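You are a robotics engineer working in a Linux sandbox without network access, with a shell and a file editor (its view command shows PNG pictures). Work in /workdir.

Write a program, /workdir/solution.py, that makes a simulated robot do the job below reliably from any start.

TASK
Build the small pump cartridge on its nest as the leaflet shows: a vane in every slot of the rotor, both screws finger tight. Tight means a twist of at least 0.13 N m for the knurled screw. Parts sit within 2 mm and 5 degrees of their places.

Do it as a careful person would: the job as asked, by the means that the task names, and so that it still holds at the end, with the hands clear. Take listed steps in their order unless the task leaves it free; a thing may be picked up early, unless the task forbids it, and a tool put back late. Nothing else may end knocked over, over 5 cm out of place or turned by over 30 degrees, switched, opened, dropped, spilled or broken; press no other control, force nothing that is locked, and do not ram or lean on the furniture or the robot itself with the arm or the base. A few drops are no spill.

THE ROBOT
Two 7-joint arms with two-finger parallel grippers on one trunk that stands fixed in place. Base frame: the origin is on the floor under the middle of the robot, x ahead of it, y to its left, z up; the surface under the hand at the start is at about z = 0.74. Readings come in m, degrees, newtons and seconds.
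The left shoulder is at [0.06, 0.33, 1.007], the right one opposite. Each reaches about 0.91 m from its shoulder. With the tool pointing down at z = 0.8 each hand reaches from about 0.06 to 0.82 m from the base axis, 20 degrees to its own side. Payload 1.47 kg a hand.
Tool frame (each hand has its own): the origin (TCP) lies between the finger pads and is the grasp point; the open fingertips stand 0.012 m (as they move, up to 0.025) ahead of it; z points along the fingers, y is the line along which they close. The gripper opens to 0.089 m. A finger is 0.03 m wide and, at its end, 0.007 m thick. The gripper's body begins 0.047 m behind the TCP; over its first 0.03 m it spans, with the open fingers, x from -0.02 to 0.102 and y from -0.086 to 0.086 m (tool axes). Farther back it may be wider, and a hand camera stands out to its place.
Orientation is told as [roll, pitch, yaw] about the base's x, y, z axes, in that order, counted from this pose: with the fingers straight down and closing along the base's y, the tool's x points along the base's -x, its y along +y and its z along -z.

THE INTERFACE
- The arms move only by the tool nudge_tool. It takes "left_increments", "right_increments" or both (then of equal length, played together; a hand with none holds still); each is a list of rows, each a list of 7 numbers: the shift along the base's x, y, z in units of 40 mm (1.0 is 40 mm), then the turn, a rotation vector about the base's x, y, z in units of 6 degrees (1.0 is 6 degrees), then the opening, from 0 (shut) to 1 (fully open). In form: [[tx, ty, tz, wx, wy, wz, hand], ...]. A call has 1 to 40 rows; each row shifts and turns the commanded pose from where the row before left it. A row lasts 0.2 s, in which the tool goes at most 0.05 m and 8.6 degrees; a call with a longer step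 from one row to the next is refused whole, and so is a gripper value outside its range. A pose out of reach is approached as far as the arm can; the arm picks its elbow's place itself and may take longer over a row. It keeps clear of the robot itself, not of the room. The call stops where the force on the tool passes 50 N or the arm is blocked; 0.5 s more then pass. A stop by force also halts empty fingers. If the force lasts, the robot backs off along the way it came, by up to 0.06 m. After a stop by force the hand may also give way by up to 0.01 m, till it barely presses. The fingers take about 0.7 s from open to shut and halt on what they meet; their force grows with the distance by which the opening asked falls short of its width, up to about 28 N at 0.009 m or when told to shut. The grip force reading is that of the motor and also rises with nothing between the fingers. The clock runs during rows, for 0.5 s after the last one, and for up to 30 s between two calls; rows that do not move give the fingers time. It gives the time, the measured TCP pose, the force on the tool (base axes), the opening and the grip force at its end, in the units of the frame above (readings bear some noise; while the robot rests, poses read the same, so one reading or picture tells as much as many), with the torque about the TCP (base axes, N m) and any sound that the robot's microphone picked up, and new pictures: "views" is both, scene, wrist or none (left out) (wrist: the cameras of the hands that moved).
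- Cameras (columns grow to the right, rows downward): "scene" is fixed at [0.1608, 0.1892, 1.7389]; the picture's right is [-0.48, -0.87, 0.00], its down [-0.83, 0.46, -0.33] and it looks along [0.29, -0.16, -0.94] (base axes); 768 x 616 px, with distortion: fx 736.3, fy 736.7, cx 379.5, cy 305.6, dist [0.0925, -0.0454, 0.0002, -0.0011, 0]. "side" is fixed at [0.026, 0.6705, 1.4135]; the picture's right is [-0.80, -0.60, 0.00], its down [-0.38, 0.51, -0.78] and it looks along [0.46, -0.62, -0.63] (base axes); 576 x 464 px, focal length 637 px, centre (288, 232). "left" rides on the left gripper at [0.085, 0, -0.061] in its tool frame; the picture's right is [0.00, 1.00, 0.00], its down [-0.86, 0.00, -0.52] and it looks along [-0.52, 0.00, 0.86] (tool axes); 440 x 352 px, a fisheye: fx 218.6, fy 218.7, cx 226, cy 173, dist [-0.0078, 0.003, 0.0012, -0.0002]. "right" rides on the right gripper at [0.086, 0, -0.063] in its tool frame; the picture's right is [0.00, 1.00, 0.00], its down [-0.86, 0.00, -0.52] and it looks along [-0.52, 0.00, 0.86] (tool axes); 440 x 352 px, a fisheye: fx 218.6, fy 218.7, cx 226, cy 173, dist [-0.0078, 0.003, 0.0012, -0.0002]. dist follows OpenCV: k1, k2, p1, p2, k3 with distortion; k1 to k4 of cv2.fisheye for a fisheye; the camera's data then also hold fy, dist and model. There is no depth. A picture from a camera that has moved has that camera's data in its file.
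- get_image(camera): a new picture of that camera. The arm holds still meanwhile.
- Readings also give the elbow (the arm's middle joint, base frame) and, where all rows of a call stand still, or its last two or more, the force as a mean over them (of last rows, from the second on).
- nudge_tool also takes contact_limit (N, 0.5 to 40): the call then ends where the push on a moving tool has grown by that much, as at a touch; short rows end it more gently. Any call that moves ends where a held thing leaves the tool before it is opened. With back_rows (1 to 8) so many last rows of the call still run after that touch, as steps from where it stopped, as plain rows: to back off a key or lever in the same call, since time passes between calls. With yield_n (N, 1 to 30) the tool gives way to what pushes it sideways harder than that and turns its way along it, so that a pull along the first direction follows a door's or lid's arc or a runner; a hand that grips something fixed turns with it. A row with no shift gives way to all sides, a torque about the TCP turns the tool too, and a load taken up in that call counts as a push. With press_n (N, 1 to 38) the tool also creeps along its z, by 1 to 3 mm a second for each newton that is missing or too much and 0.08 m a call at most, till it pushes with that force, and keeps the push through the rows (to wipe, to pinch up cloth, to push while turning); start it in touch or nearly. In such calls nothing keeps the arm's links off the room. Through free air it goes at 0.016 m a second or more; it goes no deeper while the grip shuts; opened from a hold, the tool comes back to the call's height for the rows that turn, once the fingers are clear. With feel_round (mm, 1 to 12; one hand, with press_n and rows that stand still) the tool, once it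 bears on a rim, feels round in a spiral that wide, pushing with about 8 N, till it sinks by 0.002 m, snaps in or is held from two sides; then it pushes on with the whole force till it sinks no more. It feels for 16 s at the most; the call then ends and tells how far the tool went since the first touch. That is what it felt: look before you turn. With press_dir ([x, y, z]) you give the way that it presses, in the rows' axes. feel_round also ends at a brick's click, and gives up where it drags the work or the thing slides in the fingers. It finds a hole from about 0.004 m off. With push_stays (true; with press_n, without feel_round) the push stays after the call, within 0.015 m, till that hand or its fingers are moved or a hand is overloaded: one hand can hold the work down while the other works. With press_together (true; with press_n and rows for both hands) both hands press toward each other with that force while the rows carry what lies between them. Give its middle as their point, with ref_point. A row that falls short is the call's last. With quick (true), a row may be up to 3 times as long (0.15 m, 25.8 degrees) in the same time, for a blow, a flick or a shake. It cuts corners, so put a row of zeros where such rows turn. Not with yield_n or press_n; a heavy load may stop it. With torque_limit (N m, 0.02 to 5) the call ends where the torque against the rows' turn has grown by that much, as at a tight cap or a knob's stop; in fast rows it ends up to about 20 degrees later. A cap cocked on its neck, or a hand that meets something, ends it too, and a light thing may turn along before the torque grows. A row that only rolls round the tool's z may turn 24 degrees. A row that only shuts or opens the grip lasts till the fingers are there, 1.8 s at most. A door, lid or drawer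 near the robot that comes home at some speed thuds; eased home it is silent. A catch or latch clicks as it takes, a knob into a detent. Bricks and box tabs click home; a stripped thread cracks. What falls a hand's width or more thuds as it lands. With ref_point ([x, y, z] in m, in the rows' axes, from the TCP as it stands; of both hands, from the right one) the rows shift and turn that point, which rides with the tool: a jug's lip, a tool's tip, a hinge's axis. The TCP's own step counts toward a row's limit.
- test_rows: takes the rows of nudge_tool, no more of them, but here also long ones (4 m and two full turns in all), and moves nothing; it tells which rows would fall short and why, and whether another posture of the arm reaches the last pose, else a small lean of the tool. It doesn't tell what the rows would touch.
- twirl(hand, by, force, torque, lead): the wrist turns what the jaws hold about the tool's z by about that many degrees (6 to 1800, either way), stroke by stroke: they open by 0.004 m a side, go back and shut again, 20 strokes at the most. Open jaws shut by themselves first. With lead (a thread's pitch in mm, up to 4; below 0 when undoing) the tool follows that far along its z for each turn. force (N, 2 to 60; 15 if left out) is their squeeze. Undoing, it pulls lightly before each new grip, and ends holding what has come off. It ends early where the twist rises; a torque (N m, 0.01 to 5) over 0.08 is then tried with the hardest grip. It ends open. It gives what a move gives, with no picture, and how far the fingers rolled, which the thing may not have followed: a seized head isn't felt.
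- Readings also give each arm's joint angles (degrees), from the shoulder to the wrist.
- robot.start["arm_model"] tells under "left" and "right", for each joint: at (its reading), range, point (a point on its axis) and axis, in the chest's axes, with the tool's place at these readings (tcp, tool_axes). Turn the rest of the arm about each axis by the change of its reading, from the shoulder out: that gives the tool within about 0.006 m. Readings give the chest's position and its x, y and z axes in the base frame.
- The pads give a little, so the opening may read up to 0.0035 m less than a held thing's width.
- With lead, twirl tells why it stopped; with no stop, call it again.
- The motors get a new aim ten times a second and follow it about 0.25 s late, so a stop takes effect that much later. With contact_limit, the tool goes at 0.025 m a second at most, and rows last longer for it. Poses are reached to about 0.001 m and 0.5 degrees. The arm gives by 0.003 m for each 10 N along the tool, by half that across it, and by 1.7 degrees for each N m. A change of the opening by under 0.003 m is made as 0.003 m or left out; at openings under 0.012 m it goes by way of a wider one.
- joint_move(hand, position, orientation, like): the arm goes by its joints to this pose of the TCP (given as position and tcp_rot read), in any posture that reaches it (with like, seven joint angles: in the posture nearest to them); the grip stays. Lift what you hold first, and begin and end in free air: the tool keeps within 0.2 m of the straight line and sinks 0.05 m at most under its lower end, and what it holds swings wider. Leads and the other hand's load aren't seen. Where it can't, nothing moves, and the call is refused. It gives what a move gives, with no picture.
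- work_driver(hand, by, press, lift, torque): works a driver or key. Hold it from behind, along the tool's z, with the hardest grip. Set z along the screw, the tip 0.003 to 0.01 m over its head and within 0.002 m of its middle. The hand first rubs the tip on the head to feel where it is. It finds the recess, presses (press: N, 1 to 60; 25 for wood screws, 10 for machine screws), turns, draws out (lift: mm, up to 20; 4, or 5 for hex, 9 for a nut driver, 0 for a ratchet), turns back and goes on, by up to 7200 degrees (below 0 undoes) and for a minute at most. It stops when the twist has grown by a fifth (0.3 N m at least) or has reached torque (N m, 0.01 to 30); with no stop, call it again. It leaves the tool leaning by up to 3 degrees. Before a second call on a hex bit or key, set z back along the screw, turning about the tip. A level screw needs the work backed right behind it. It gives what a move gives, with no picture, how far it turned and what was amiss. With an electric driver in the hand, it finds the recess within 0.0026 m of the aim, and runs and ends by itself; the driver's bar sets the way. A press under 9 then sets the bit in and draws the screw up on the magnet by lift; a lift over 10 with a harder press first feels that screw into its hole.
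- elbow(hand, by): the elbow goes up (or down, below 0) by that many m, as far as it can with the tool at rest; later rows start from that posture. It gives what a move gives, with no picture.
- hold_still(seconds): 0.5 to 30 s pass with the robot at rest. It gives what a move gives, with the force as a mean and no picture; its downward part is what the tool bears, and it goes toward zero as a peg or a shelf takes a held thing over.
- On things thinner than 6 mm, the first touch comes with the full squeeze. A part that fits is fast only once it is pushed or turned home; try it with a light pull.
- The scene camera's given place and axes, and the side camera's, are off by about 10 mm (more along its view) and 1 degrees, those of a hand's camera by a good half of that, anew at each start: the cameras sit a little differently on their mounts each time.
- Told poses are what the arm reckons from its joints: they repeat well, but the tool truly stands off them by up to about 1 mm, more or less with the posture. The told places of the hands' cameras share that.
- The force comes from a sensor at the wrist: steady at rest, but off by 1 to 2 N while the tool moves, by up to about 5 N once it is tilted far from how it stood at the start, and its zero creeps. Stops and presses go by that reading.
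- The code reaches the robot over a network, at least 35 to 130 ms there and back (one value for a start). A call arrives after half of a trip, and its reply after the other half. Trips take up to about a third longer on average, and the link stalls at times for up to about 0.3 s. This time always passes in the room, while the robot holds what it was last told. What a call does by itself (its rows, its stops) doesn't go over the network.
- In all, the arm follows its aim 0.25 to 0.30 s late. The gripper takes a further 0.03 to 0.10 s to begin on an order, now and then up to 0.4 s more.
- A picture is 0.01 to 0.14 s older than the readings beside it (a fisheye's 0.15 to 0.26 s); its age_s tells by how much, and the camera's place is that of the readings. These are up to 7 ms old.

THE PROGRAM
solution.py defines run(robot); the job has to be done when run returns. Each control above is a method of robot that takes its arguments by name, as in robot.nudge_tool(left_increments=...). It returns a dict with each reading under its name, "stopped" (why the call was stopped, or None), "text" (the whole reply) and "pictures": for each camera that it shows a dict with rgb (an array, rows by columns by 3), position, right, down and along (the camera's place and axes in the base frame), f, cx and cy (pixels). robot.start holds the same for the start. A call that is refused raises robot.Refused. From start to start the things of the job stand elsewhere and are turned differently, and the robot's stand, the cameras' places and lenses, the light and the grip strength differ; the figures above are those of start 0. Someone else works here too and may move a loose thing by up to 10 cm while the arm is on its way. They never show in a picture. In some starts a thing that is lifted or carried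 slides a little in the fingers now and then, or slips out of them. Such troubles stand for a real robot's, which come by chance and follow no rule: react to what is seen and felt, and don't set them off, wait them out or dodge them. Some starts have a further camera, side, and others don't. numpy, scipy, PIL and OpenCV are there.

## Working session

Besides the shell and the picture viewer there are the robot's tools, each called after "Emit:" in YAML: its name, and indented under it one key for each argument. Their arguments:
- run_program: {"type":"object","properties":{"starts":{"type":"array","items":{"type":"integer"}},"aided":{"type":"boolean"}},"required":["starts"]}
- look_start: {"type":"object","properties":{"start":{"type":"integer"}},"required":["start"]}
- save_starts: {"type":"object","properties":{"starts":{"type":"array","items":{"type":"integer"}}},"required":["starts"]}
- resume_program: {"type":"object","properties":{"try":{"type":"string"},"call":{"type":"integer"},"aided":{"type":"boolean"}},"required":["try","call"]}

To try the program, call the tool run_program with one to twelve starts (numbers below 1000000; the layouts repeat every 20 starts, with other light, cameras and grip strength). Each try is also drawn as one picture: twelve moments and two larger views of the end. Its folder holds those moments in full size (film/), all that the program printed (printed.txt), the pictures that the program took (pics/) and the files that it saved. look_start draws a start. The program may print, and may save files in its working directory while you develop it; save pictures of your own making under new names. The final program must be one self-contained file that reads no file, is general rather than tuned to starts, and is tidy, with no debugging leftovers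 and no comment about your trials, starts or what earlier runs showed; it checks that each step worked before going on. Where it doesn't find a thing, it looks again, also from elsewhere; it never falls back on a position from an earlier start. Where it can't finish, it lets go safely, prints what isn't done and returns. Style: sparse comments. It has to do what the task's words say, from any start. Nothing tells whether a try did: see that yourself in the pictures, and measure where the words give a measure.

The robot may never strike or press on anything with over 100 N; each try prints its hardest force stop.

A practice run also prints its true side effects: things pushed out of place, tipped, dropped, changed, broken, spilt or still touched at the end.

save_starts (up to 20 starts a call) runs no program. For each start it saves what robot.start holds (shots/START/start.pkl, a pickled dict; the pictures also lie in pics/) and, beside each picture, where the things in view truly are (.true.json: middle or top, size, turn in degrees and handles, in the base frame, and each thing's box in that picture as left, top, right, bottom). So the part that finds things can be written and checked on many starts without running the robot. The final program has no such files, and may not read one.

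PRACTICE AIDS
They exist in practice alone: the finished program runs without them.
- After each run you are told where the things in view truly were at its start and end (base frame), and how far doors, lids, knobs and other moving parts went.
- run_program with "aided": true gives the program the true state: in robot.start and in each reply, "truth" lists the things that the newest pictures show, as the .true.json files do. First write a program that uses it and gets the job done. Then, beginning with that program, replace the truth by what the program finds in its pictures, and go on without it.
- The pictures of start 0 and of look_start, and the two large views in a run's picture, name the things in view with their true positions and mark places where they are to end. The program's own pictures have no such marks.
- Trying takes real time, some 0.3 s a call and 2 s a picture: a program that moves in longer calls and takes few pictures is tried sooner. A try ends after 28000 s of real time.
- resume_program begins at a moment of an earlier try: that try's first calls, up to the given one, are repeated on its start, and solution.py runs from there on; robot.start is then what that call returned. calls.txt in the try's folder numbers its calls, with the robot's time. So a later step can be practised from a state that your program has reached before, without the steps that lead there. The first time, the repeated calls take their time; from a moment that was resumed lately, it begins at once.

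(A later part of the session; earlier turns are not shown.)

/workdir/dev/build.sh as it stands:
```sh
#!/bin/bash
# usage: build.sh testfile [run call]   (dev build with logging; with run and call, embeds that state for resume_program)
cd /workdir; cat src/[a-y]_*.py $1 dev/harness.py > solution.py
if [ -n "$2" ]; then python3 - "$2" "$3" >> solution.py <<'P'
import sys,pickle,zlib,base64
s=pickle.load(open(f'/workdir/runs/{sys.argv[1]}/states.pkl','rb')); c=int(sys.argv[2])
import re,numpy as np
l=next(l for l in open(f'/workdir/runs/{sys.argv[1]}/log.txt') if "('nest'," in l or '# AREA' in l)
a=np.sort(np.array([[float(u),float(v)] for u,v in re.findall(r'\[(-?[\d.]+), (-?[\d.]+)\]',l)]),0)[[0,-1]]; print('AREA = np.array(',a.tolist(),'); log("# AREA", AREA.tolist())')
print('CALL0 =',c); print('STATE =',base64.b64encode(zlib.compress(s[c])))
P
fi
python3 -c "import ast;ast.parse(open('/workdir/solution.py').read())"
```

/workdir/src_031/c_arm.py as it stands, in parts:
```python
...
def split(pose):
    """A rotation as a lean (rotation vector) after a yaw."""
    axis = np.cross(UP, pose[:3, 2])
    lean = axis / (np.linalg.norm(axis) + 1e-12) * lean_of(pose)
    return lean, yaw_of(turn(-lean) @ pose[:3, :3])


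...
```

Emit:
run_program:
  starts: [50,51,52,53,54,55,56,57,58,59,60,61]

```text
start 50: the program ran to its end; ended at 1156 s after 446 calls; force stops 0; side effects: none; picture: runs/031_start50/film.png
truly, at the start (base frame, m): outlet plate middle [0.484, 0.199, 0.75], turned -40.0 degrees; small cam ring middle [0.618, 0.227, 0.752], turned 158.0 degrees; slotted rotor middle [0.52, 0.029, 0.752], turned 64.0 degrees; small vane middle [0.525, -0.098, 0.757], turned 8.0 degrees; small vane middle [0.53, -0.132, 0.757], turned 8.0 degrees; small vane middle [0.534, -0.166, 0.757], turned 8.0 degrees; small vane middle [0.539, -0.199, 0.757], turned 8.0 degrees; small vane middle [0.543, -0.233, 0.757], turned 8.0 degrees; small vane middle [0.565, -0.093, 0.757], turned 8.0 degrees; small vane middle [0.569, -0.127, 0.757], turned 8.0 degrees; small vane middle [0.574, -0.16, 0.757], turned 8.0 degrees; small vane middle [0.578, -0.194, 0.757], turned 8.0 degrees; small vane middle [0.583, -0.228, 0.757], turned 8.0 degrees; inlet cover middle [0.667, 0.398, 0.753], turned 82.0 degrees; short dowel middle [0.649, -0.032, 0.771], turned -61.0 degrees; short dowel middle [0.668, -0.067, 0.771], turned -61.0 degrees
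truly, at the end (base frame, m): outlet plate middle [0.6, 0.1, 0.77], turned -91.0 degrees; small cam ring middle [0.6, 0.1, 0.792], turned 89.0 degrees; slotted rotor middle [0.6, 0.1, 0.792], turned 89.0 degrees; small vane middle [0.613, 0.117, 0.792], turned 53.0 degrees; small vane middle [0.6, 0.122, 0.792], turned 89.0 degrees; small vane middle [0.6, 0.079, 0.792], turned 89.0 degrees; small vane middle [0.588, 0.117, 0.792], turned -55.0 degrees; small vane middle [0.613, 0.082, 0.792], turned -55.0 degrees; small vane middle [0.621, 0.107, 0.792], turned 17.0 degrees; small vane middle [0.621, 0.093, 0.792], turned -19.0 degrees; small vane middle [0.58, 0.094, 0.792], turned 17.0 degrees; small vane middle [0.58, 0.107, 0.792], turned -19.0 degrees; small vane middle [0.587, 0.083, 0.792], turned 53.0 degrees; inlet cover middle [0.6, 0.099, 0.817], turned 90.0 degrees; short dowel middle [0.565, 0.1, 0.797], turned -30.0 degrees; short dowel middle [0.636, 0.099, 0.797], turned 0.0 degrees
The cartridge is built and both screws are tight.

start 51: the program ran to its end; ended at 1288 s after 522 calls; force stops 0; side effects: none; picture: runs/031_start51/film.png
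truly, at the start (base frame, m): outlet plate middle [0.434, -0.022, 0.75], turned -144.0 degrees; small cam ring middle [0.511, 0.348, 0.752], turned -6.0 degrees; slotted rotor middle [0.679, 0.255, 0.752], turned 133.0 degrees; small vane middle [0.481, -0.162, 0.757], turned 5.0 degrees; small vane middle [0.485, -0.196, 0.757], turned 5.0 degrees; small vane middle [0.488, -0.23, 0.757], turned 5.0 degrees; small vane middle [0.491, -0.264, 0.757], turned 5.0 degrees; small vane middle [0.494, -0.297, 0.757], turned 5.0 degrees; small vane middle [0.521, -0.158, 0.757], turned 5.0 degrees; small vane middle [0.524, -0.192, 0.757], turned 5.0 degrees; small vane middle [0.528, -0.226, 0.757], turned 5.0 degrees; small vane middle [0.531, -0.26, 0.757], turned 5.0 degrees; small vane middle [0.534, -0.294, 0.757], turned 5.0 degrees; inlet cover middle [0.432, 0.18, 0.753], turned 173.0 degrees; short dowel middle [0.607, -0.109, 0.771], turned -87.0 degrees; short dowel middle [0.608, -0.149, 0.771], turned -87.0 degrees
truly, at the end (base frame, m): outlet plate middle [0.55, 0.0, 0.77], turned -90.0 degrees; small cam ring middle [0.549, -0.001, 0.792], turned -90.0 degrees; slotted rotor middle [0.55, 0.0, 0.792], turned 89.0 degrees; small vane middle [0.562, 0.017, 0.792], turned -126.0 degrees; small vane middle [0.55, 0.021, 0.792], turned 90.0 degrees; small vane middle [0.537, 0.017, 0.792], turned -55.0 degrees; small vane middle [0.55, -0.022, 0.792], turned 90.0 degrees; small vane middle [0.562, -0.018, 0.792], turned -54.0 degrees; small vane middle [0.53, -0.007, 0.792], turned 18.0 degrees; small vane middle [0.57, 0.006, 0.792], turned 18.0 degrees; small vane middle [0.53, 0.006, 0.792], turned -18.0 degrees; small vane middle [0.571, -0.007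, 0.792], turned -18.0 degrees; small vane middle [0.537, -0.018, 0.792], turned 54.0 degrees; inlet cover middle [0.549, -0.001, 0.817], turned 90.0 degrees; short dowel middle [0.514, -0.001, 0.797], turned -30.0 degrees; short dowel middle [0.585, -0.001, 0.797], turned -4.0 degrees
The cartridge is built and both screws are tight.

start 52: the program ran to its end; ended at 1145 s after 462 calls; force stops 0; side effects: none; picture: runs/031_start52/film.png
truly, at the start (base frame, m): outlet plate middle [0.39, 0.141, 0.75], turned -109.0 degrees; small cam ring middle [0.421, 0.378, 0.752], turned -28.0 degrees; slotted rotor middle [0.546, 0.039, 0.752], turned 130.0 degrees; small vane middle [0.324, -0.172, 0.757], turned 26.0 degrees; small vane middle [0.339, -0.202, 0.757], turned 26.0 degrees; small vane middle [0.354, -0.233, 0.757], turned 26.0 degrees; small vane middle [0.369, -0.263, 0.757], turned 26.0 degrees; small vane middle [0.383, -0.294, 0.757], turned 26.0 degrees; small vane middle [0.36, -0.154, 0.757], turned 26.0 degrees; small vane middle [0.375, -0.185, 0.757], turned 26.0 degrees; small vane middle [0.39, -0.215, 0.757], turned 26.0 degrees; small vane middle [0.405, -0.246, 0.757], turned 26.0 degrees; small vane middle [0.419, -0.276, 0.757], turned 26.0 degrees; inlet cover middle [0.555, 0.302, 0.753], turned -52.0 degrees; short dowel middle [0.515, -0.148, 0.771], turned -87.0 degrees; short dowel middle [0.516, -0.188, 0.771], turned -87.0 degrees
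truly, at the end (base frame, m): outlet plate middle [0.45, -0.001, 0.77], turned -91.0 degrees; small cam ring middle [0.45, 0.0, 0.792], turned -91.0 degrees; slotted rotor middle [0.45, 0.0, 0.792], turned 125.0 degrees; inlet cover middle [0.451, -0.001, 0.817], turned -91.0 degrees; short dowel middle [0.486, -0.001, 0.797], turned -1.0 degrees; short dowel middle [0.415, 0.0, 0.798], turned -2.0 degrees; knurled screw middle [0.474, -0.026, 0.81], turned -126.0 degrees; knurled screw middle [0.426, 0.025, 0.81], turned -120.0 degrees
The cartridge is built and both screws are tight.

start 53: the program ran to its end; ended at 1049 s after 435 calls; force stops 0; side effects: none; picture: runs/031_start53/film.png
truly, at the start (base frame, m): outlet plate middle [0.445, 0.118, 0.75], turned 126.0 degrees; small cam ring middle [0.416, 0.269, 0.752], turned -20.0 degrees; slotted rotor middle [0.584, 0.05, 0.752], turned -26.0 degrees; small vane middle [0.39, -0.092, 0.757], turned 17.0 degrees; small vane middle [0.4, -0.124, 0.757], turned 17.0 degrees; small vane middle [0.41, -0.157, 0.757], turned 17.0 degrees; small vane middle [0.421, -0.189, 0.757], turned 17.0 degrees; small vane middle [0.431, -0.222, 0.757], turned 17.0 degrees; small vane middle [0.428, -0.08, 0.757], turned 17.0 degrees; small vane middle [0.439, -0.112, 0.757], turned 17.0 degrees; small vane middle [0.449, -0.145, 0.757], turned 17.0 degrees; small vane middle [0.459, -0.177, 0.757], turned 17.0 degrees; small vane middle [0.469, -0.21, 0.757], turned 17.0 degrees; inlet cover middle [0.566, 0.313, 0.753], turned 79.0 degrees; short dowel middle [0.547, -0.155, 0.771], turned -68.0 degrees; short dowel middle [0.562, -0.192, 0.771], turned -68.0 degrees
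truly, at the end (base frame, m): outlet plate middle [0.5, 0.0, 0.77], turned 89.0 degrees; small cam ring middle [0.5, 0.0, 0.792], turned -90.0 degrees; slotted rotor middle [0.5, 0.0, 0.792], turned -19.0 degrees; small vane middle [0.485, -0.02, 0.792], turned 53.0 degrees; small vane middle [0.5, 0.021, 0.792], turned 89.0 degrees; small vane middle [0.487, 0.018, 0.792], turned -55.0 degrees; small vane middle [0.5, -0.021, 0.792], turned 89.0 degrees; small vane middle [0.513, -0.018, 0.792], turned -55.0 degrees; small vane middle [0.48, -0.006, 0.792], turned 17.0 degrees; small vane middle [0.479, 0.007, 0.792], turned -19.0 degrees; small vane middle [0.523, 0.007, 0.792], turned 18.0 degrees; small vane middle [0.52, -0.007, 0.792], turned -19.0 degrees; small vane middle [0.513, 0.017, 0.792], turned 53.0 degrees; inlet cover middle [0.499, 0.0, 0.817], turned 89.0 degrees; short dowel middle [0.464, 0.0, 0.797], turned -31.0 degrees; short dowel middle [0.535, 0.0, 0.797], turned -1.0 degrees
The cartridge is built and both screws are tight.

start 54: the program ran to its end; ended at 1076 s after 430 calls; force stops 0; side effects: none; picture: runs/031_start54/film.png
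truly, at the start (base frame, m): outlet plate middle [0.729, -0.009, 0.75], turned -14.0 degrees; small cam ring middle [0.653, 0.215, 0.752], turned -75.0 degrees; slotted rotor middle [0.537, -0.064, 0.752], turned 9.0 degrees; small vane middle [0.511, -0.234, 0.757], turned 12.0 degrees; small vane middle [0.519, -0.267, 0.757], turned 12.0 degrees; small vane middle [0.526, -0.3, 0.757], turned 12.0 degrees; small vane middle [0.533, -0.333, 0.757], turned 12.0 degrees; small vane middle [0.541, -0.367, 0.757], turned 12.0 degrees; small vane middle [0.55, -0.225, 0.757], turned 12.0 degrees; small vane middle [0.558, -0.258, 0.757], turned 12.0 degrees; small vane middle [0.565, -0.292, 0.757], turned 12.0 degrees; small vane middle [0.572, -0.325, 0.757], turned 12.0 degrees; small vane middle [0.58, -0.358, 0.757], turned 12.0 degrees; inlet cover middle [0.608, 0.091, 0.753], turned -55.0 degrees; short dowel middle [0.734, -0.184, 0.771], turned -120.0 degrees; short dowel middle [0.713, -0.218, 0.771], turned -120.0 degrees
truly, at the end (base frame, m): outlet plate middle [0.65, -0.05, 0.77], turned -91.0 degrees; small cam ring middle [0.65, -0.05, 0.792], turned -91.0 degrees; slotted rotor middle [0.65, -0.05, 0.792], turned 17.0 degrees; small vane middle [0.663, -0.033, 0.792], turned 53.0 degrees; small vane middle [0.65, -0.029, 0.792], turned 89.0 degrees; small vane middle [0.649, -0.071, 0.792], turned 89.0 degrees; small vane middle [0.662, -0.068, 0.792], turned 125.0 degrees; small vane middle [0.637, -0.032, 0.792], turned 125.0 degrees; small vane middle [0.67, -0.044, 0.792], turned 17.0 degrees; small vane middle [0.629, -0.056, 0.792], turned 17.0 degrees; small vane middle [0.63, -0.043, 0.792], turned -19.0 degrees; small vane middle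 [0.671, -0.057, 0.792], turned -19.0 degrees; small vane middle [0.637, -0.067, 0.792], turned 53.0 degrees; inlet cover middle [0.65, -0.05, 0.817], turned -91.0 degrees; short dowel middle [0.686, -0.051, 0.797], turned 179.0 degrees; short dowel middle [0.615, -0.05, 0.797], turned -1.0 degrees
The cartridge is built and both screws are tight.

start 55: the program ran to its end; ended at 1138 s after 455 calls; force stops 0; side effects: none; picture: runs/031_start55/film.png
truly, at the start (base frame, m): outlet plate middle [0.501, 0.145, 0.75], turned 93.0 degrees; small cam ring middle [0.726, 0.446, 0.752], turned -166.0 degrees; slotted rotor middle [0.623, 0.267, 0.752], turned -54.0 degrees; small vane middle [0.536, 0.03, 0.757], turned -7.0 degrees; small vane middle [0.532, -0.003, 0.757], turned -7.0 degrees; small vane middle [0.528, -0.037, 0.757], turned -7.0 degrees; small vane middle [0.523, -0.071, 0.757], turned -7.0 degrees; small vane middle [0.519, -0.105, 0.757], turned -7.0 degrees; small vane middle [0.576, 0.025, 0.757], turned -7.0 degrees; small vane middle [0.572, -0.008, 0.757], turned -7.0 degrees; small vane middle [0.567, -0.042, 0.757], turned -7.0 degrees; small vane middle [0.563, -0.076, 0.757], turned -7.0 degrees; small vane middle [0.559, -0.11, 0.757], turned -7.0 degrees; inlet cover middle [0.739, 0.205, 0.753], turned -61.0 degrees; short dowel middle [0.756, -0.036, 0.771], turned -124.0 degrees; short dowel middle [0.733, -0.069, 0.771], turned -124.0 degrees
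truly, at the end (base frame, m): outlet plate middle [0.65, 0.1, 0.77], turned 89.0 degrees; small cam ring middle [0.65, 0.1, 0.792], turned 90.0 degrees; slotted rotor middle [0.65, 0.1, 0.792], turned -54.0 degrees; small vane middle [0.663, 0.117, 0.792], turned 54.0 degrees; small vane middle [0.671, 0.093, 0.792], turned -18.0 degrees; small vane middle [0.672, 0.106, 0.792], turned 18.0 degrees; small vane middle [0.63, 0.107, 0.792], turned -18.0 degrees; small vane middle [0.63, 0.093, 0.792], turned 16.0 degrees; small vane middle [0.663, 0.082, 0.792], turned -55.0 degrees; small vane middle [0.637, 0.118, 0.792], turned -54.0 degrees; small vane middle [0.65, 0.121, 0.792], turned 90.0 degrees; small vane middle [0.65, 0.077, 0.792], turned 89.0 degrees; small vane middle [0.638, 0.083, 0.792], turned 54.0 degrees; inlet cover middle [0.65, 0.099, 0.817], turned -90.0 degrees; short dowel middle [0.614, 0.1, 0.798], turned -151.0 degrees; short dowel middle [0.686, 0.099, 0.797], turned -126.0 degrees
The cartridge is built and both screws are tight.

start 56: the program ran to its end; ended at 1334 s after 522 calls; force stops 0; side effects: none; picture: runs/031_start56/film.png
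truly, at the start (base frame, m): outlet plate middle [0.436, 0.164, 0.75], turned 51.0 degrees; small cam ring middle [0.45, 0.049, 0.752], turned 2.0 degrees; slotted rotor middle [0.424, 0.274, 0.752], turned -84.0 degrees; small vane middle [0.484, -0.054, 0.757], turned -4.0 degrees; small vane middle [0.482, -0.088, 0.757], turned -4.0 degrees; small vane middle [0.48, -0.122, 0.757], turned -4.0 degrees; small vane middle [0.477, -0.156, 0.757], turned -4.0 degrees; small vane middle [0.475, -0.19, 0.757], turned -4.0 degrees; small vane middle [0.524, -0.057, 0.757], turned -4.0 degrees; small vane middle [0.522, -0.091, 0.757], turned -4.0 degrees; small vane middle [0.519, -0.125, 0.757], turned -4.0 degrees; small vane middle [0.517, -0.159, 0.757], turned -4.0 degrees; small vane middle [0.515, -0.193, 0.757], turned -4.0 degrees; inlet cover middle [0.587, 0.246, 0.753], turned -90.0 degrees; short dowel middle [0.653, -0.105, 0.771], turned -82.0 degrees; short dowel middle [0.659, -0.144, 0.771], turned -82.0 degrees
truly, at the end (base frame, m): outlet plate middle [0.55, 0.049, 0.77], turned 90.0 degrees; small cam ring middle [0.55, 0.05, 0.792], turned -90.0 degrees; slotted rotor middle [0.55, 0.05, 0.792], turned -90.0 degrees; small vane middle [0.563, 0.067, 0.792], turned 54.0 degrees; small vane middle [0.57, 0.043, 0.792], turned -18.0 degrees; small vane middle [0.53, 0.056, 0.792], turned -18.0 degrees; small vane middle [0.57, 0.056, 0.792], turned 18.0 degrees; small vane middle [0.53, 0.043, 0.792], turned 18.0 degrees; small vane middle [0.562, 0.032, 0.792], turned -54.0 degrees; small vane middle [0.55, 0.028, 0.792], turned 90.0 degrees; small vane middle [0.538, 0.067, 0.792], turned -54.0 degrees; small vane middle [0.55, 0.071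, 0.792], turned 90.0 degrees; small vane middle [0.537, 0.032, 0.792], turned 54.0 degrees; inlet cover middle [0.55, 0.049, 0.817], turned -91.0 degrees; short dowel middle [0.514, 0.05, 0.797], turned -29.0 degrees; short dowel middle [0.585, 0.049, 0.797], turned -4.0 degrees
The cartridge is built and both screws are tight.

start 57: the program ran to its end; ended at 1182 s after 481 calls; force stops 0; side effects: none; picture: runs/031_start57/film.png
truly, at the start (base frame, m): outlet plate middle [0.592, 0.197, 0.75], turned -92.0 degrees; small cam ring middle [0.431, 0.191, 0.752], turned -119.0 degrees; slotted rotor middle [0.656, 0.068, 0.752], turned 57.0 degrees; small vane middle [0.462, -0.042, 0.757], turned -12.0 degrees; small vane middle [0.455, -0.076, 0.757], turned -12.0 degrees; small vane middle [0.448, -0.109, 0.757], turned -12.0 degrees; small vane middle [0.441, -0.142, 0.757], turned -12.0 degrees; small vane middle [0.433, -0.175, 0.757], turned -12.0 degrees; small vane middle [0.501, -0.051, 0.757], turned -12.0 degrees; small vane middle [0.494, -0.084, 0.757], turned -12.0 degrees; small vane middle [0.487, -0.117, 0.757], turned -12.0 degrees; small vane middle [0.48, -0.15, 0.757], turned -12.0 degrees; small vane middle [0.472, -0.184, 0.757], turned -12.0 degrees; inlet cover middle [0.554, 0.38, 0.753], turned 161.0 degrees; short dowel middle [0.593, -0.091, 0.771], turned -101.0 degrees; short dowel middle [0.585, -0.13, 0.771], turned -101.0 degrees
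truly, at the end (base frame, m): outlet plate middle [0.55, 0.099, 0.77], turned -90.0 degrees; small cam ring middle [0.55, 0.099, 0.792], turned -90.0 degrees; slotted rotor middle [0.55, 0.1, 0.792], turned 54.0 degrees; small vane middle [0.53, 0.106, 0.792], turned -18.0 degrees; small vane middle [0.537, 0.082, 0.792], turned 53.0 degrees; small vane middle [0.53, 0.093, 0.792], turned 18.0 degrees; small vane middle [0.57, 0.106, 0.792], turned 18.0 degrees; small vane middle [0.571, 0.093, 0.792], turned -17.0 degrees; small vane middle [0.563, 0.082, 0.792], turned -55.0 degrees; small vane middle [0.538, 0.117, 0.792], turned -54.0 degrees; small vane middle [0.55, 0.078, 0.792], turned 89.0 degrees; small vane middle [0.55, 0.122, 0.792], turned 90.0 degrees; small vane middle [0.563, 0.117, 0.792], turned 54.0 degrees; inlet cover middle [0.551, 0.099, 0.817], turned 90.0 degrees; short dowel middle [0.515, 0.099, 0.797], turned -24.0 degrees; short dowel middle [0.586, 0.099, 0.798], turned 3.0 degrees
The cartridge is built and both screws are tight.

start 58: the program ran to its end; ended at 1362 s after 566 calls; force stops 0; side effects: none; picture: runs/031_start58/film.png
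truly, at the start (base frame, m): outlet plate middle [0.433, -0.031, 0.75], turned 14.0 degrees; small cam ring middle [0.657, 0.296, 0.752], turned -53.0 degrees; slotted rotor middle [0.648, 0.135, 0.752], turned -57.0 degrees; small vane middle [0.431, -0.16, 0.757], turned -9.0 degrees; small vane middle [0.426, -0.193, 0.757], turned -9.0 degrees; small vane middle [0.42, -0.227, 0.757], turned -9.0 degrees; small vane middle [0.415, -0.26, 0.757], turned -9.0 degrees; small vane middle [0.41, -0.294, 0.757], turned -9.0 degrees; small vane middle [0.471, -0.166, 0.757], turned -9.0 degrees; small vane middle [0.465, -0.199, 0.757], turned -9.0 degrees; small vane middle [0.46, -0.233, 0.757], turned -9.0 degrees; small vane middle [0.454, -0.267, 0.757], turned -9.0 degrees; small vane middle [0.449, -0.3, 0.757], turned -9.0 degrees; inlet cover middle [0.512, 0.116, 0.753], turned 85.0 degrees; short dowel middle [0.646, -0.026, 0.771], turned -80.0 degrees; short dowel middle [0.654, -0.066, 0.771], turned -80.0 degrees
truly, at the end (base frame, m): outlet plate middle [0.55, 0.0, 0.77], turned 90.0 degrees; small cam ring middle [0.55, 0.0, 0.792], turned -90.0 degrees; slotted rotor middle [0.55, 0.0, 0.792], turned -91.0 degrees; small vane middle [0.563, 0.017, 0.792], turned 53.0 degrees; small vane middle [0.57, -0.007, 0.792], turned -19.0 degrees; small vane middle [0.53, 0.007, 0.792], turned -19.0 degrees; small vane middle [0.53, -0.006, 0.792], turned 17.0 degrees; small vane middle [0.571, 0.006, 0.792], turned 17.0 degrees; small vane middle [0.563, -0.018, 0.792], turned -55.0 degrees; small vane middle [0.538, 0.017, 0.792], turned -55.0 degrees; small vane middle [0.55, 0.022, 0.792], turned 89.0 degrees; small vane middle [0.55, -0.023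, 0.792], turned -91.0 degrees; small vane middle [0.537, -0.017, 0.792], turned 53.0 degrees; inlet cover middle [0.55, 0.0, 0.817], turned 90.0 degrees; short dowel middle [0.586, 0.0, 0.797], turned 25.0 degrees; short dowel middle [0.515, 0.0, 0.797], turned 11.0 degrees
The cartridge is built and both screws are tight.

start 59: the program ran to its end; ended at 1070 s after 421 calls; force stops 0; side effects: none; picture: runs/031_start59/film.png
truly, at the start (base frame, m): outlet plate middle [0.36, 0.062, 0.75], turned 85.0 degrees; small cam ring middle [0.381, 0.211, 0.752], turned 34.0 degrees; slotted rotor middle [0.553, 0.187, 0.752], turned 29.0 degrees; small vane middle [0.453, -0.111, 0.757], turned 0.0 degrees; small vane middle [0.453, -0.145, 0.757], turned 0.0 degrees; small vane middle [0.453, -0.179, 0.757], turned 0.0 degrees; small vane middle [0.454, -0.213, 0.757], turned 0.0 degrees; small vane middle [0.454, -0.247, 0.757], turned 0.0 degrees; small vane middle [0.493, -0.111, 0.757], turned 0.0 degrees; small vane middle [0.493, -0.145, 0.757], turned 0.0 degrees; small vane middle [0.493, -0.179, 0.757], turned 0.0 degrees; small vane middle [0.494, -0.213, 0.757], turned 0.0 degrees; small vane middle [0.494, -0.247, 0.757], turned 0.0 degrees; inlet cover middle [0.584, 0.304, 0.753], turned -94.0 degrees; short dowel middle [0.595, 0.001, 0.771], turned -108.0 degrees; short dowel middle [0.583, -0.037, 0.771], turned -108.0 degrees
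truly, at the end (base frame, m): outlet plate middle [0.5, 0.049, 0.77], turned 89.0 degrees; small cam ring middle [0.5, 0.05, 0.792], turned 89.0 degrees; slotted rotor middle [0.5, 0.05, 0.792], turned 17.0 degrees; small vane middle [0.513, 0.067, 0.792], turned 53.0 degrees; small vane middle [0.5, 0.072, 0.792], turned 89.0 degrees; small vane middle [0.488, 0.067, 0.792], turned -55.0 degrees; small vane middle [0.499, 0.028, 0.792], turned 88.0 degrees; small vane middle [0.512, 0.032, 0.792], turned -56.0 degrees; small vane middle [0.52, 0.056, 0.792], turned 17.0 degrees; small vane middle [0.521, 0.043, 0.792], turned -19.0 degrees; small vane middle [0.479, 0.044, 0.792], turned 16.0 degrees; small vane middle [0.48, 0.057, 0.792], turned -18.0 degrees; small vane middle [0.487, 0.033, 0.792], turned 52.0 degrees; inlet cover middle [0.5, 0.049, 0.817], turned -91.0 degrees; short dowel middle [0.464, 0.05, 0.797], turned -180.0 degrees; short dowel middle [0.536, 0.049, 0.797], turned 177.0 degrees
The cartridge is built and both screws are tight.

start 60: the program ran to its end; ended at 1088 s after 441 calls; force stops 0; side effects: none; picture: runs/031_start60/film.png
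truly, at the start (base frame, m): outlet plate middle [0.439, 0.147, 0.75], turned -46.0 degrees; small cam ring middle [0.578, 0.389, 0.752], turned 142.0 degrees; slotted rotor middle [0.582, -0.06, 0.752], turned 71.0 degrees; small vane middle [0.412, -0.025, 0.757], turned -28.0 degrees; small vane middle [0.396, -0.055, 0.757], turned -28.0 degrees; small vane middle [0.38, -0.085, 0.757], turned -28.0 degrees; small vane middle [0.364, -0.115, 0.757], turned -28.0 degrees; small vane middle [0.348, -0.145, 0.757], turned -28.0 degrees; small vane middle [0.447, -0.044, 0.757], turned -28.0 degrees; small vane middle [0.431, -0.074, 0.757], turned -28.0 degrees; small vane middle [0.415, -0.104, 0.757], turned -28.0 degrees; small vane middle [0.399, -0.134, 0.757], turned -28.0 degrees; small vane middle [0.383, -0.164, 0.757], turned -28.0 degrees; inlet cover middle [0.587, 0.235, 0.753], turned -130.0 degrees; short dowel middle [0.531, -0.146, 0.771], turned -76.0 degrees; short dowel middle [0.541, -0.185, 0.771], turned -76.0 degrees
truly, at the end (base frame, m): outlet plate middle [0.5, 0.049, 0.77], turned -91.0 degrees; small cam ring middle [0.501, 0.049, 0.792], turned 89.0 degrees; slotted rotor middle [0.5, 0.05, 0.792], turned 90.0 degrees; small vane middle [0.48, 0.056, 0.792], turned -18.0 degrees; small vane middle [0.513, 0.068, 0.792], turned 54.0 degrees; small vane middle [0.48, 0.043, 0.792], turned 19.0 degrees; small vane middle [0.521, 0.043, 0.792], turned -17.0 degrees; small vane middle [0.52, 0.056, 0.792], turned 18.0 degrees; small vane middle [0.487, 0.066, 0.792], turned -54.0 degrees; small vane middle [0.513, 0.031, 0.792], turned -54.0 degrees; small vane middle [0.5, 0.027, 0.792], turned -90.0 degrees; small vane middle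 [0.486, 0.03, 0.792], turned 54.0 degrees; small vane middle [0.5, 0.071, 0.792], turned -90.0 degrees; inlet cover middle [0.5, 0.049, 0.817], turned -91.0 degrees; short dowel middle [0.465, 0.05, 0.797], turned -32.0 degrees; short dowel middle [0.536, 0.049, 0.797], turned -2.0 degrees
The cartridge is built and both screws are tight.

start 61: the program ran to its end; ended at 1077 s after 448 calls; force stops 1, the hardest at 50 N; side effects: none; picture: runs/031_start61/film.png
truly, at the start (base frame, m): outlet plate middle [0.603, -0.002, 0.75], turned 171.0 degrees; small cam ring middle [0.373, -0.066, 0.752], turned -1.0 degrees; slotted rotor middle [0.563, 0.124, 0.752], turned -102.0 degrees; small vane middle [0.391, -0.155, 0.757], turned -13.0 degrees; small vane middle [0.384, -0.188, 0.757], turned -13.0 degrees; small vane middle [0.376, -0.221, 0.757], turned -13.0 degrees; small vane middle [0.369, -0.254, 0.757], turned -13.0 degrees; small vane middle [0.361, -0.287, 0.757], turned -13.0 degrees; small vane middle [0.43, -0.163, 0.757], turned -13.0 degrees; small vane middle [0.423, -0.197, 0.757], turned -13.0 degrees; small vane middle [0.415, -0.23, 0.757], turned -13.0 degrees; small vane middle [0.408, -0.263, 0.757], turned -13.0 degrees; small vane middle [0.4, -0.296, 0.757], turned -13.0 degrees; inlet cover middle [0.458, 0.204, 0.753], turned 93.0 degrees; short dowel middle [0.601, -0.104, 0.771], turned -115.0 degrees; short dowel middle [0.584, -0.14, 0.771], turned -115.0 degrees
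truly, at the end (base frame, m): outlet plate middle [0.5, 0.0, 0.77], turned -91.0 degrees; small cam ring middle [0.5, 0.0, 0.792], turned -91.0 degrees; slotted rotor middle [0.5, 0.0, 0.792], turned -91.0 degrees; small vane middle [0.487, -0.017, 0.792], turned 54.0 degrees; small vane middle [0.48, 0.006, 0.792], turned -17.0 degrees; small vane middle [0.521, -0.007, 0.792], turned -19.0 degrees; small vane middle [0.478, -0.007, 0.792], turned 18.0 degrees; small vane middle [0.522, 0.007, 0.792], turned 16.0 degrees; small vane middle [0.488, 0.017, 0.792], turned -54.0 degrees; small vane middle [0.512, -0.018, 0.792], turned -55.0 degrees; small vane middle [0.5, -0.022, 0.792], turned 89.0 degrees; small vane middle [0.5, 0.021, 0.792], turned 91.0 degrees; small vane middle [0.513, 0.017, 0.792], turned 54.0 degrees; inlet cover middle [0.5, 0.0, 0.817], turned 89.0 degrees; short dowel middle [0.536, -0.001, 0.797], turned 179.0 degrees; short dowel middle [0.465, 0.0, 0.798], turned 0.0 degrees
The cartridge is built and both screws are tight.
```

```bash
cd /workdir; ls runs/031_start61 runs/031_start61/film; ls runs/031_start61/pics | head -5; ls runs/031_start61/pics | wc -l; cat runs/031_start61/printed.txt; grep -v -E "nudge_tool$|get_image$" runs/031_start61/calls.txt | head -60
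```

```text
runs/031_start61:
calls.txt
film
film.png
pics
printed.txt
solution.py

runs/031_start61/film:
00_0s.png
01_30s.png
02_89s.png
03_119s.png
04_169s.png
05_237s.png
06_299s.png
07_415s.png
08_513s.png
09_636s.png
10_969s.png
11_1077s.png
000_left.json
000_left.png
000_right.json
000_right.png
000_scene.json
150
The cartridge is built and both screws are tight.
1 2.6 s joint_move
2 7.6 s joint_move
3 10.2 s joint_move
13 31.7 s joint_move
14 34.3 s joint_move
23 72.9 s joint_move
39 108.0 s joint_move
40 111.4 s joint_move
80 197.8 s joint_move
81 200.8 s joint_move
415 825.8 s twirl
420 893.4 s twirl
428 968.8 s twirl
433 1035.5 s twirl
441 1062.0 s twirl
448 1076.6 s joint_move
```

View /workdir/runs/031_start61/film.png

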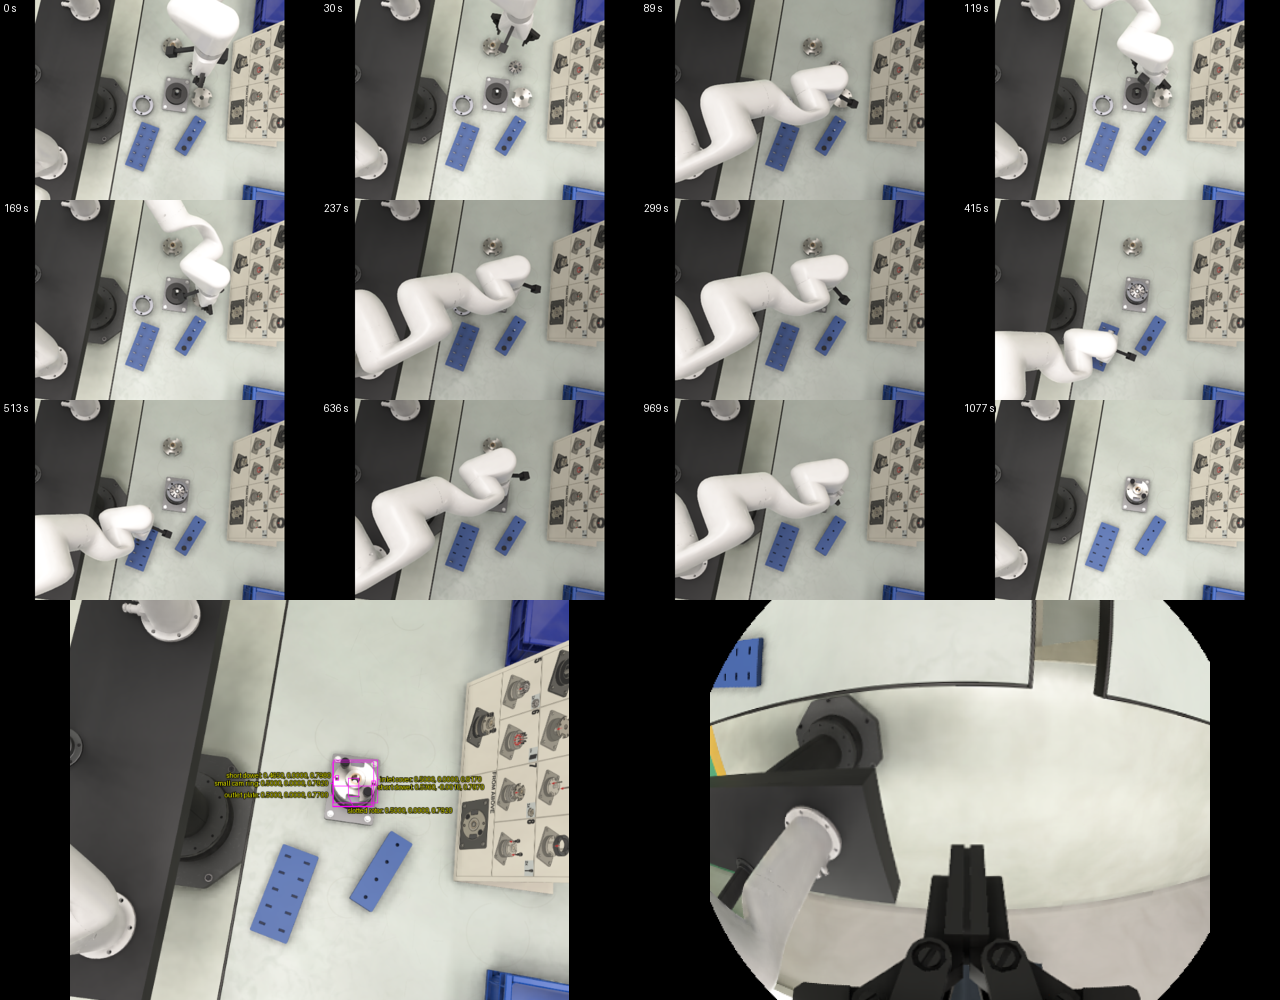

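```bash
cd /workdir; python3 - <<'P'
import re
for run in ('031_start61',):
    L=[l.split() for l in open(f'runs/{run}/calls.txt')]
    t0=0; s=''
    for l in L:
        t=float(l[1]); k={'nudge_tool':'n','get_image':'IMG','joint_move':'J','twirl':'T'}[l[3]]
        s+= (f'\n{l[0]}:' if k in('IMG','J') else '')+f' {k}{t-t0:.1f}'; t0=t
    print(s)
P
ls runs/031_start61/pics | grep png | tr '\n' ' '
```

```text
1: J2.6
2: J5.0
3: J2.6 n2.6 n1.3
6: IMG0.1 n6.2
8: IMG0.1 n3.0
10: IMG0.0 n6.2
12: IMG0.1
13: J1.9
14: J2.6 n1.8
16: IMG0.1 n6.2
18: IMG0.1 n3.0
20: IMG0.0 n6.2
22: IMG0.2
23: J21.0 n1.4
25: IMG0.1 n4.8
27: IMG0.1 n4.5
29: IMG0.0 n5.4
31: IMG0.0 n5.3
33: IMG0.0 n4.0
35: IMG0.0 n3.9
37: IMG0.1 n3.0
39: J2.5
40: J3.4 n2.2
42: IMG0.1 n5.1
44: IMG0.1 n4.1
46: IMG0.1 n5.3
48: IMG0.0 n5.0
50: IMG0.1 n4.1
52: IMG0.1 n3.9
54: IMG0.1 n18.3
56: IMG0.0 n1.6 n1.0 n1.0 n2.0 n1.4 n1.6
63: IMG0.0 n4.5
65: IMG0.0 n1.9 n1.0 n1.0 n1.0 n1.2 n1.0 n2.4 n4.6 n1.0 n1.6 n1.4 n2.2
78: IMG0.0 n1.6
80: J2.8
81: J3.0 n3.1
83: IMG0.0 n3.5
85: IMG0.0 n1.4 n3.2 n1.4 n2.2 n3.6
91: IMG0.1 n1.2 n3.2 n1.4 n1.4 n1.0 n1.6 n1.0 n2.4 n0.9 n1.6 n1.8 n2.6
104: IMG0.0 n4.8
106: IMG0.0 n1.5 n3.0 n1.8 n2.2 n4.8
112: IMG0.1 n1.2 n3.3 n1.4 n1.5 n1.0 n1.6 n1.0 n1.0 n2.4 n0.9 n1.5 n1.5 n2.6
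126: IMG0.0 n4.1
128: IMG0.0 n1.6 n1.0 n1.0 n1.0 n1.1 n2.6 n1.7 n1.6
137: IMG0.1 n4.6
139: IMG0.1 n2.0 n1.0 n1.0 n1.0 n1.0 n1.0 n2.4 n4.6 n1.0 n1.0 n1.6 n1.8 n2.4
153: IMG0.1 n3.6
155: IMG0.1 n1.4 n2.2 n1.6 n1.6
160: IMG0.0 n3.3
162: IMG0.0 n1.9 n1.6 n1.6 n1.4 n1.4 n1.1 n2.2
170: IMG0.1 n3.4
172: IMG0.1 n2.7
174: IMG0.0 n1.5 n2.2 n1.6 n2.0 n3.4
180: IMG0.0 n1.8 n2.4 n1.5 n1.4 n1.2 n2.2 n3.5
188: IMG0.0 n1.5 n2.2 n1.3 n2.0 n3.7
194: IMG0.0 n1.6 n2.2 n1.7 n1.4 n1.6 n1.4
201: IMG0.1 n1.6 n2.2 n1.4 n1.4 n1.2 n2.2 n3.5
209: IMG0.0 n1.4 n2.3 n1.3 n2.0 n4.4
215: IMG0.1 n1.8 n1.0 n1.0 n1.0 n1.0 n1.0 n1.0 n2.4 n1.4 n2.0 n1.4 n1.2 n2.2 n4.9
230: IMG0.0 n1.5 n2.2 n1.3 n2.0 n4.7
236: IMG0.0 n1.6 n2.4 n1.4 n2.3 n1.4 n1.2 n2.2 n4.8
245: IMG0.1 n1.4 n2.2 n1.4 n2.0 n4.6
251: IMG0.1 n1.6 n1.0 n1.0 n1.0 n1.0 n1.0 n1.0 n2.3 n1.5 n1.9 n1.4 n1.2 n2.2 n4.1
266: IMG0.0 n1.4 n2.2 n1.4 n2.0 n3.6
272: IMG0.1 n1.8 n1.0 n1.0 n1.0 n1.0 n1.0 n1.0 n2.4 n1.3 n1.5 n2.1 n1.4 n1.2 n2.2 n3.8
288: IMG0.1 n1.4 n2.4 n1.4 n2.0 n3.6
294: IMG0.0 n1.9 n1.0 n0.9 n1.0 n1.0 n1.0 n1.0 n2.4 n1.4 n1.4 n1.4 n1.2 n2.2 n3.6
309: IMG0.1 n1.4 n2.2 n1.4 n2.0 n4.0
315: IMG0.0 n1.9 n0.9 n1.0 n1.0 n1.0 n1.0 n1.0 n2.4 n1.4 n1.4 n1.2 n2.2 n3.9
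329: IMG0.0 n1.4 n2.2 n1.4 n2.0 n4.2
335: IMG0.0 n1.9 n1.0 n1.0 n1.0 n1.0 n0.9 n1.0 n2.4 n1.4 n1.9 n1.4 n1.1 n2.2 n3.9
350: IMG0.0 n1.5 n2.1 n1.4 n2.0 n4.6
356: IMG0.1 n1.8 n1.0 n2.4 n1.4 n2.1 n1.4 n1.2 n2.2 n6.4
366: IMG0.1 n1.7 n2.0 n1.6 n1.6
371: IMG0.0 n3.9
373: IMG0.0 n1.8 n1.0 n2.4 n2.2 n1.6 n1.4 n2.2
381: IMG0.0 n8.8 n1.0
384: IMG0.0 n1.4 n2.4 n1.4 n2.2 n3.9
390: IMG0.1 n1.8 n2.4 n3.8 n1.6 n1.4 n2.4 n3.6
398: IMG0.1 n1.4 n2.4 n1.4 n2.2 n3.4
404: IMG0.0 n1.6 n1.0 n1.0 n2.4 n3.8 n1.6 n1.4 n2.4 n2.8 n2.6 T60.7 n1.0 n1.6 n5.8 n2.6 T56.6 n1.0 n1.6 n2.8 n3.8 n1.4 n2.2 n2.6 T60.0 n1.0 n1.6 n5.8 n2.7 T55.6 n1.0 n1.6 n2.4 n4.0 n1.4 n2.3 n2.5 T11.3 n1.0 n1.6 n1.8 n4.2 n1.4 n1.4
448: J3.2
000_left.png 000_right.png 000_scene.png 000_side.png 008_left.png 011_left.png 013_left.png 016_left.png 021_right.png 024_right.png 026_right.png 029_right.png 033_right.png 036_right.png 038_right.png 041_right.png 044_right.png 046_right.png 049_right.png 055_left.png 058_left.png 060_left.png 063_left.png 065_left.png 068_left.png 070_left.png 073_left.png 081_left.png 083_left.png 098_left.png 104_right.png 106_right.png 113_right.png 128_right.png 130_right.png 137_right.png 152_right.png 155_right.png 164_right.png 167_right.png 182_right.png 184_right.png 189_right.png 192_right.png 200_right.png 202_right.png 204_right.png 211_right.png 220_right.png 226_right.png 234_right.png 242_right.png 249_right.png 265_right.png 271_right.png 281_right.png 288_right.png 303_right.png 310_right.png 327_right.png 333_right.png 349_right.png 355_right.png 370_right.png 376_right.png 392_right.png 398_right.png 409_right.png 414_right.png 416_right.png 424_right.png 427_right.png 434_right.png 442_right.png 448_right.png 
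```

```bash
cd /workdir; ls runs/031_start52/pics | grep png | tail -14 | tr '\n' ' '; python3 - <<'P'
import cv2,glob,numpy as np
fs=sorted(glob.glob('/workdir/runs/031_start52/pics/*.png'))[-12:]
ims=[cv2.imread(f) for f in fs]
for im,f in zip(ims,fs): cv2.putText(im,f.split('/')[-1],(5,15),0,0.5,(0,0,255),1)
cv2.imwrite('/workdir/v/a.png',np.vstack([np.hstack(ims[i:i+4]) for i in (0,4,8)]))
P
```

```text
350_right.png 356_right.png 370_right.png 376_right.png 387_right.png 394_right.png 412_left.png 418_left.png 420_left.png 432_left.png 437_right.png 444_right.png 452_right.png 458_right.png 
```

View /workdir/v/a.png

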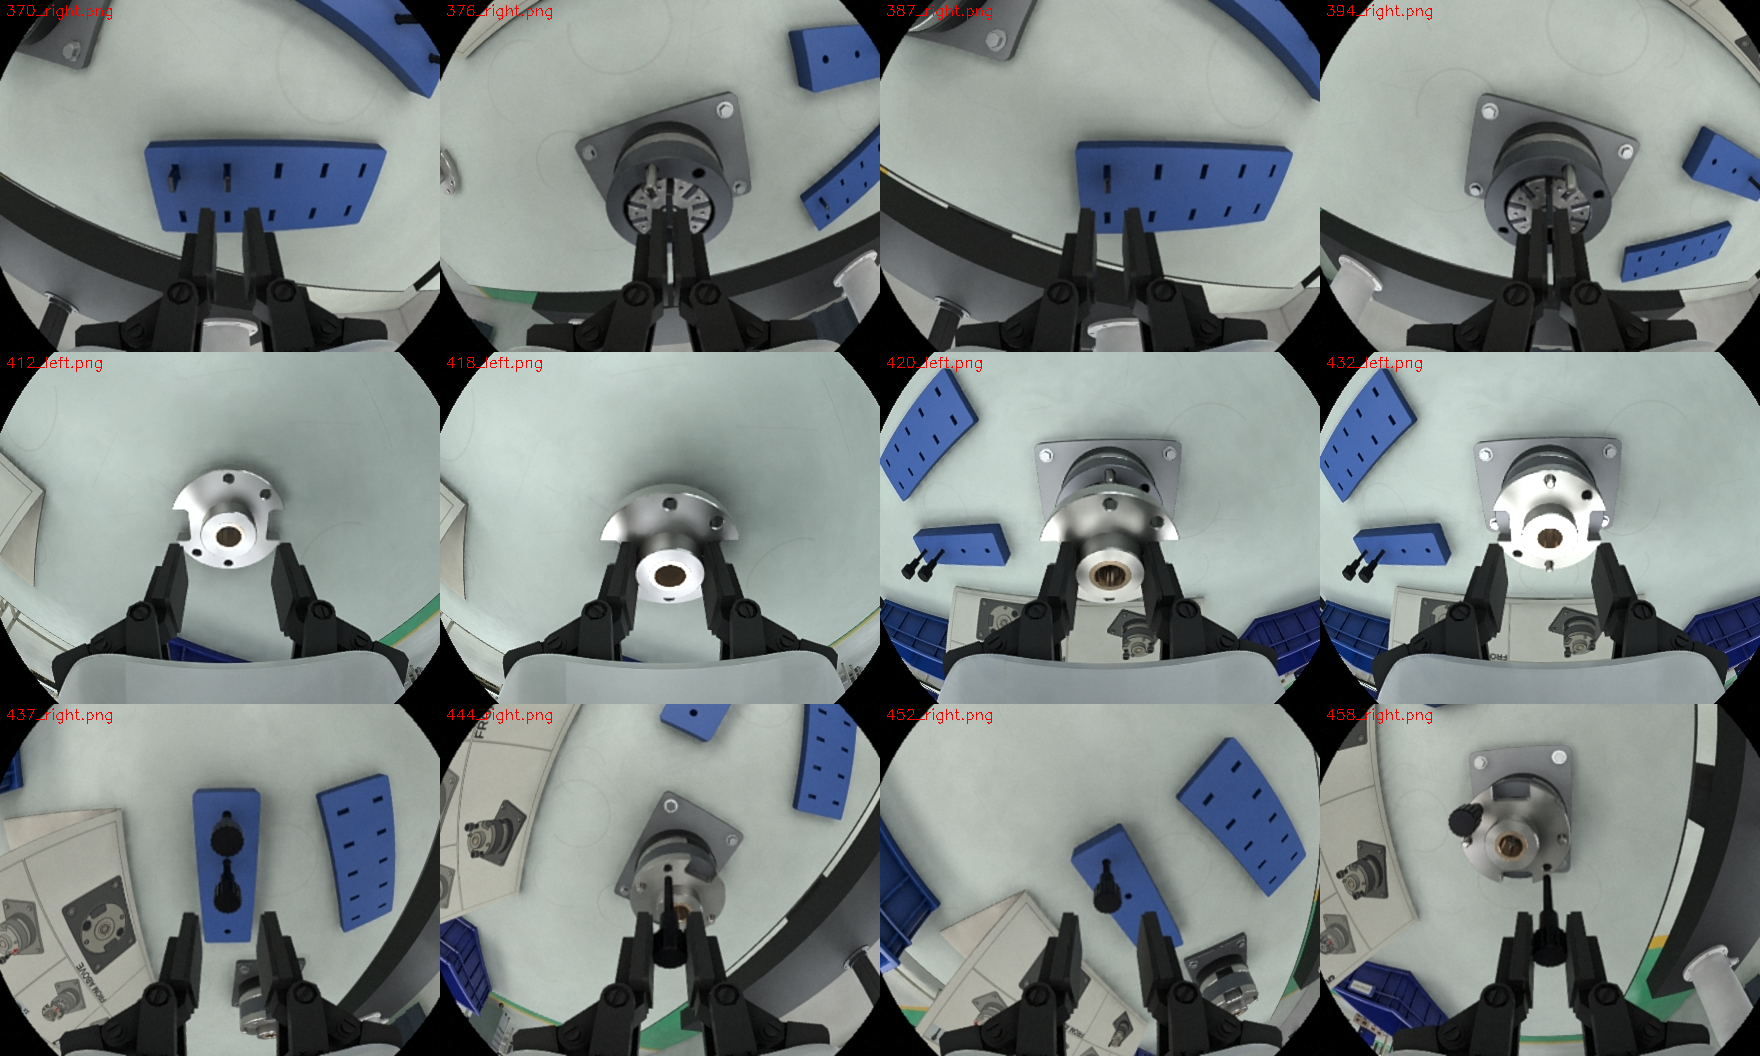

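```bash
cd /workdir; cat dev/full.py; bash dev/build.sh dev/full.py
```

```text
MAXCALLS = 1500
```

Emit:
run_program:
  starts: [61]
  aided: true

```text
start 61: the program ran to its end; ended at 1096 s after 455 calls; force stops 1, the hardest at 50 N; side effects: none; picture: runs/032_start61/film.png
truly, at the start (base frame, m): outlet plate middle [0.603, -0.002, 0.75], turned 171.0 degrees; small cam ring middle [0.373, -0.066, 0.752], turned -1.0 degrees; slotted rotor middle [0.563, 0.124, 0.752], turned -102.0 degrees; small vane middle [0.391, -0.155, 0.757], turned -13.0 degrees; small vane middle [0.384, -0.188, 0.757], turned -13.0 degrees; small vane middle [0.376, -0.221, 0.757], turned -13.0 degrees; small vane middle [0.369, -0.254, 0.757], turned -13.0 degrees; small vane middle [0.361, -0.287, 0.757], turned -13.0 degrees; small vane middle [0.43, -0.163, 0.757], turned -13.0 degrees; small vane middle [0.423, -0.197, 0.757], turned -13.0 degrees; small vane middle [0.415, -0.23, 0.757], turned -13.0 degrees; small vane middle [0.408, -0.263, 0.757], turned -13.0 degrees; small vane middle [0.4, -0.296, 0.757], turned -13.0 degrees; inlet cover middle [0.458, 0.204, 0.753], turned 93.0 degrees; short dowel middle [0.601, -0.104, 0.771], turned -115.0 degrees; short dowel middle [0.584, -0.14, 0.771], turned -115.0 degrees
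truly, at the end (base frame, m): outlet plate middle [0.5, 0.0, 0.77], turned -90.0 degrees; small cam ring middle [0.501, 0.0, 0.792], turned 90.0 degrees; slotted rotor middle [0.5, 0.0, 0.792], turned -90.0 degrees; small vane middle [0.487, -0.018, 0.792], turned 55.0 degrees; small vane middle [0.48, 0.006, 0.792], turned -17.0 degrees; small vane middle [0.521, -0.007, 0.792], turned -18.0 degrees; small vane middle [0.48, -0.007, 0.792], turned 18.0 degrees; small vane middle [0.52, 0.006, 0.792], turned 19.0 degrees; small vane middle [0.487, 0.017, 0.792], turned -53.0 degrees; small vane middle [0.513, -0.018, 0.792], turned -53.0 degrees; small vane middle [0.5, -0.022, 0.792], turned 90.0 degrees; small vane middle [0.5, 0.021, 0.792], turned 91.0 degrees; small vane middle [0.513, 0.017, 0.792], turned 55.0 degrees; inlet cover middle [0.501, 0.0, 0.817], turned 90.0 degrees; short dowel middle [0.536, 0.0, 0.797], turned 170.0 degrees; short dowel middle [0.465, 0.0, 0.797], turned 0.0 degrees
The cartridge is built and both screws are tight.
 215    STOP stopped in row 4 (right hand): the force on the tool passed its limit at 50 N (the readings are f
 real 953 cpu 55
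```

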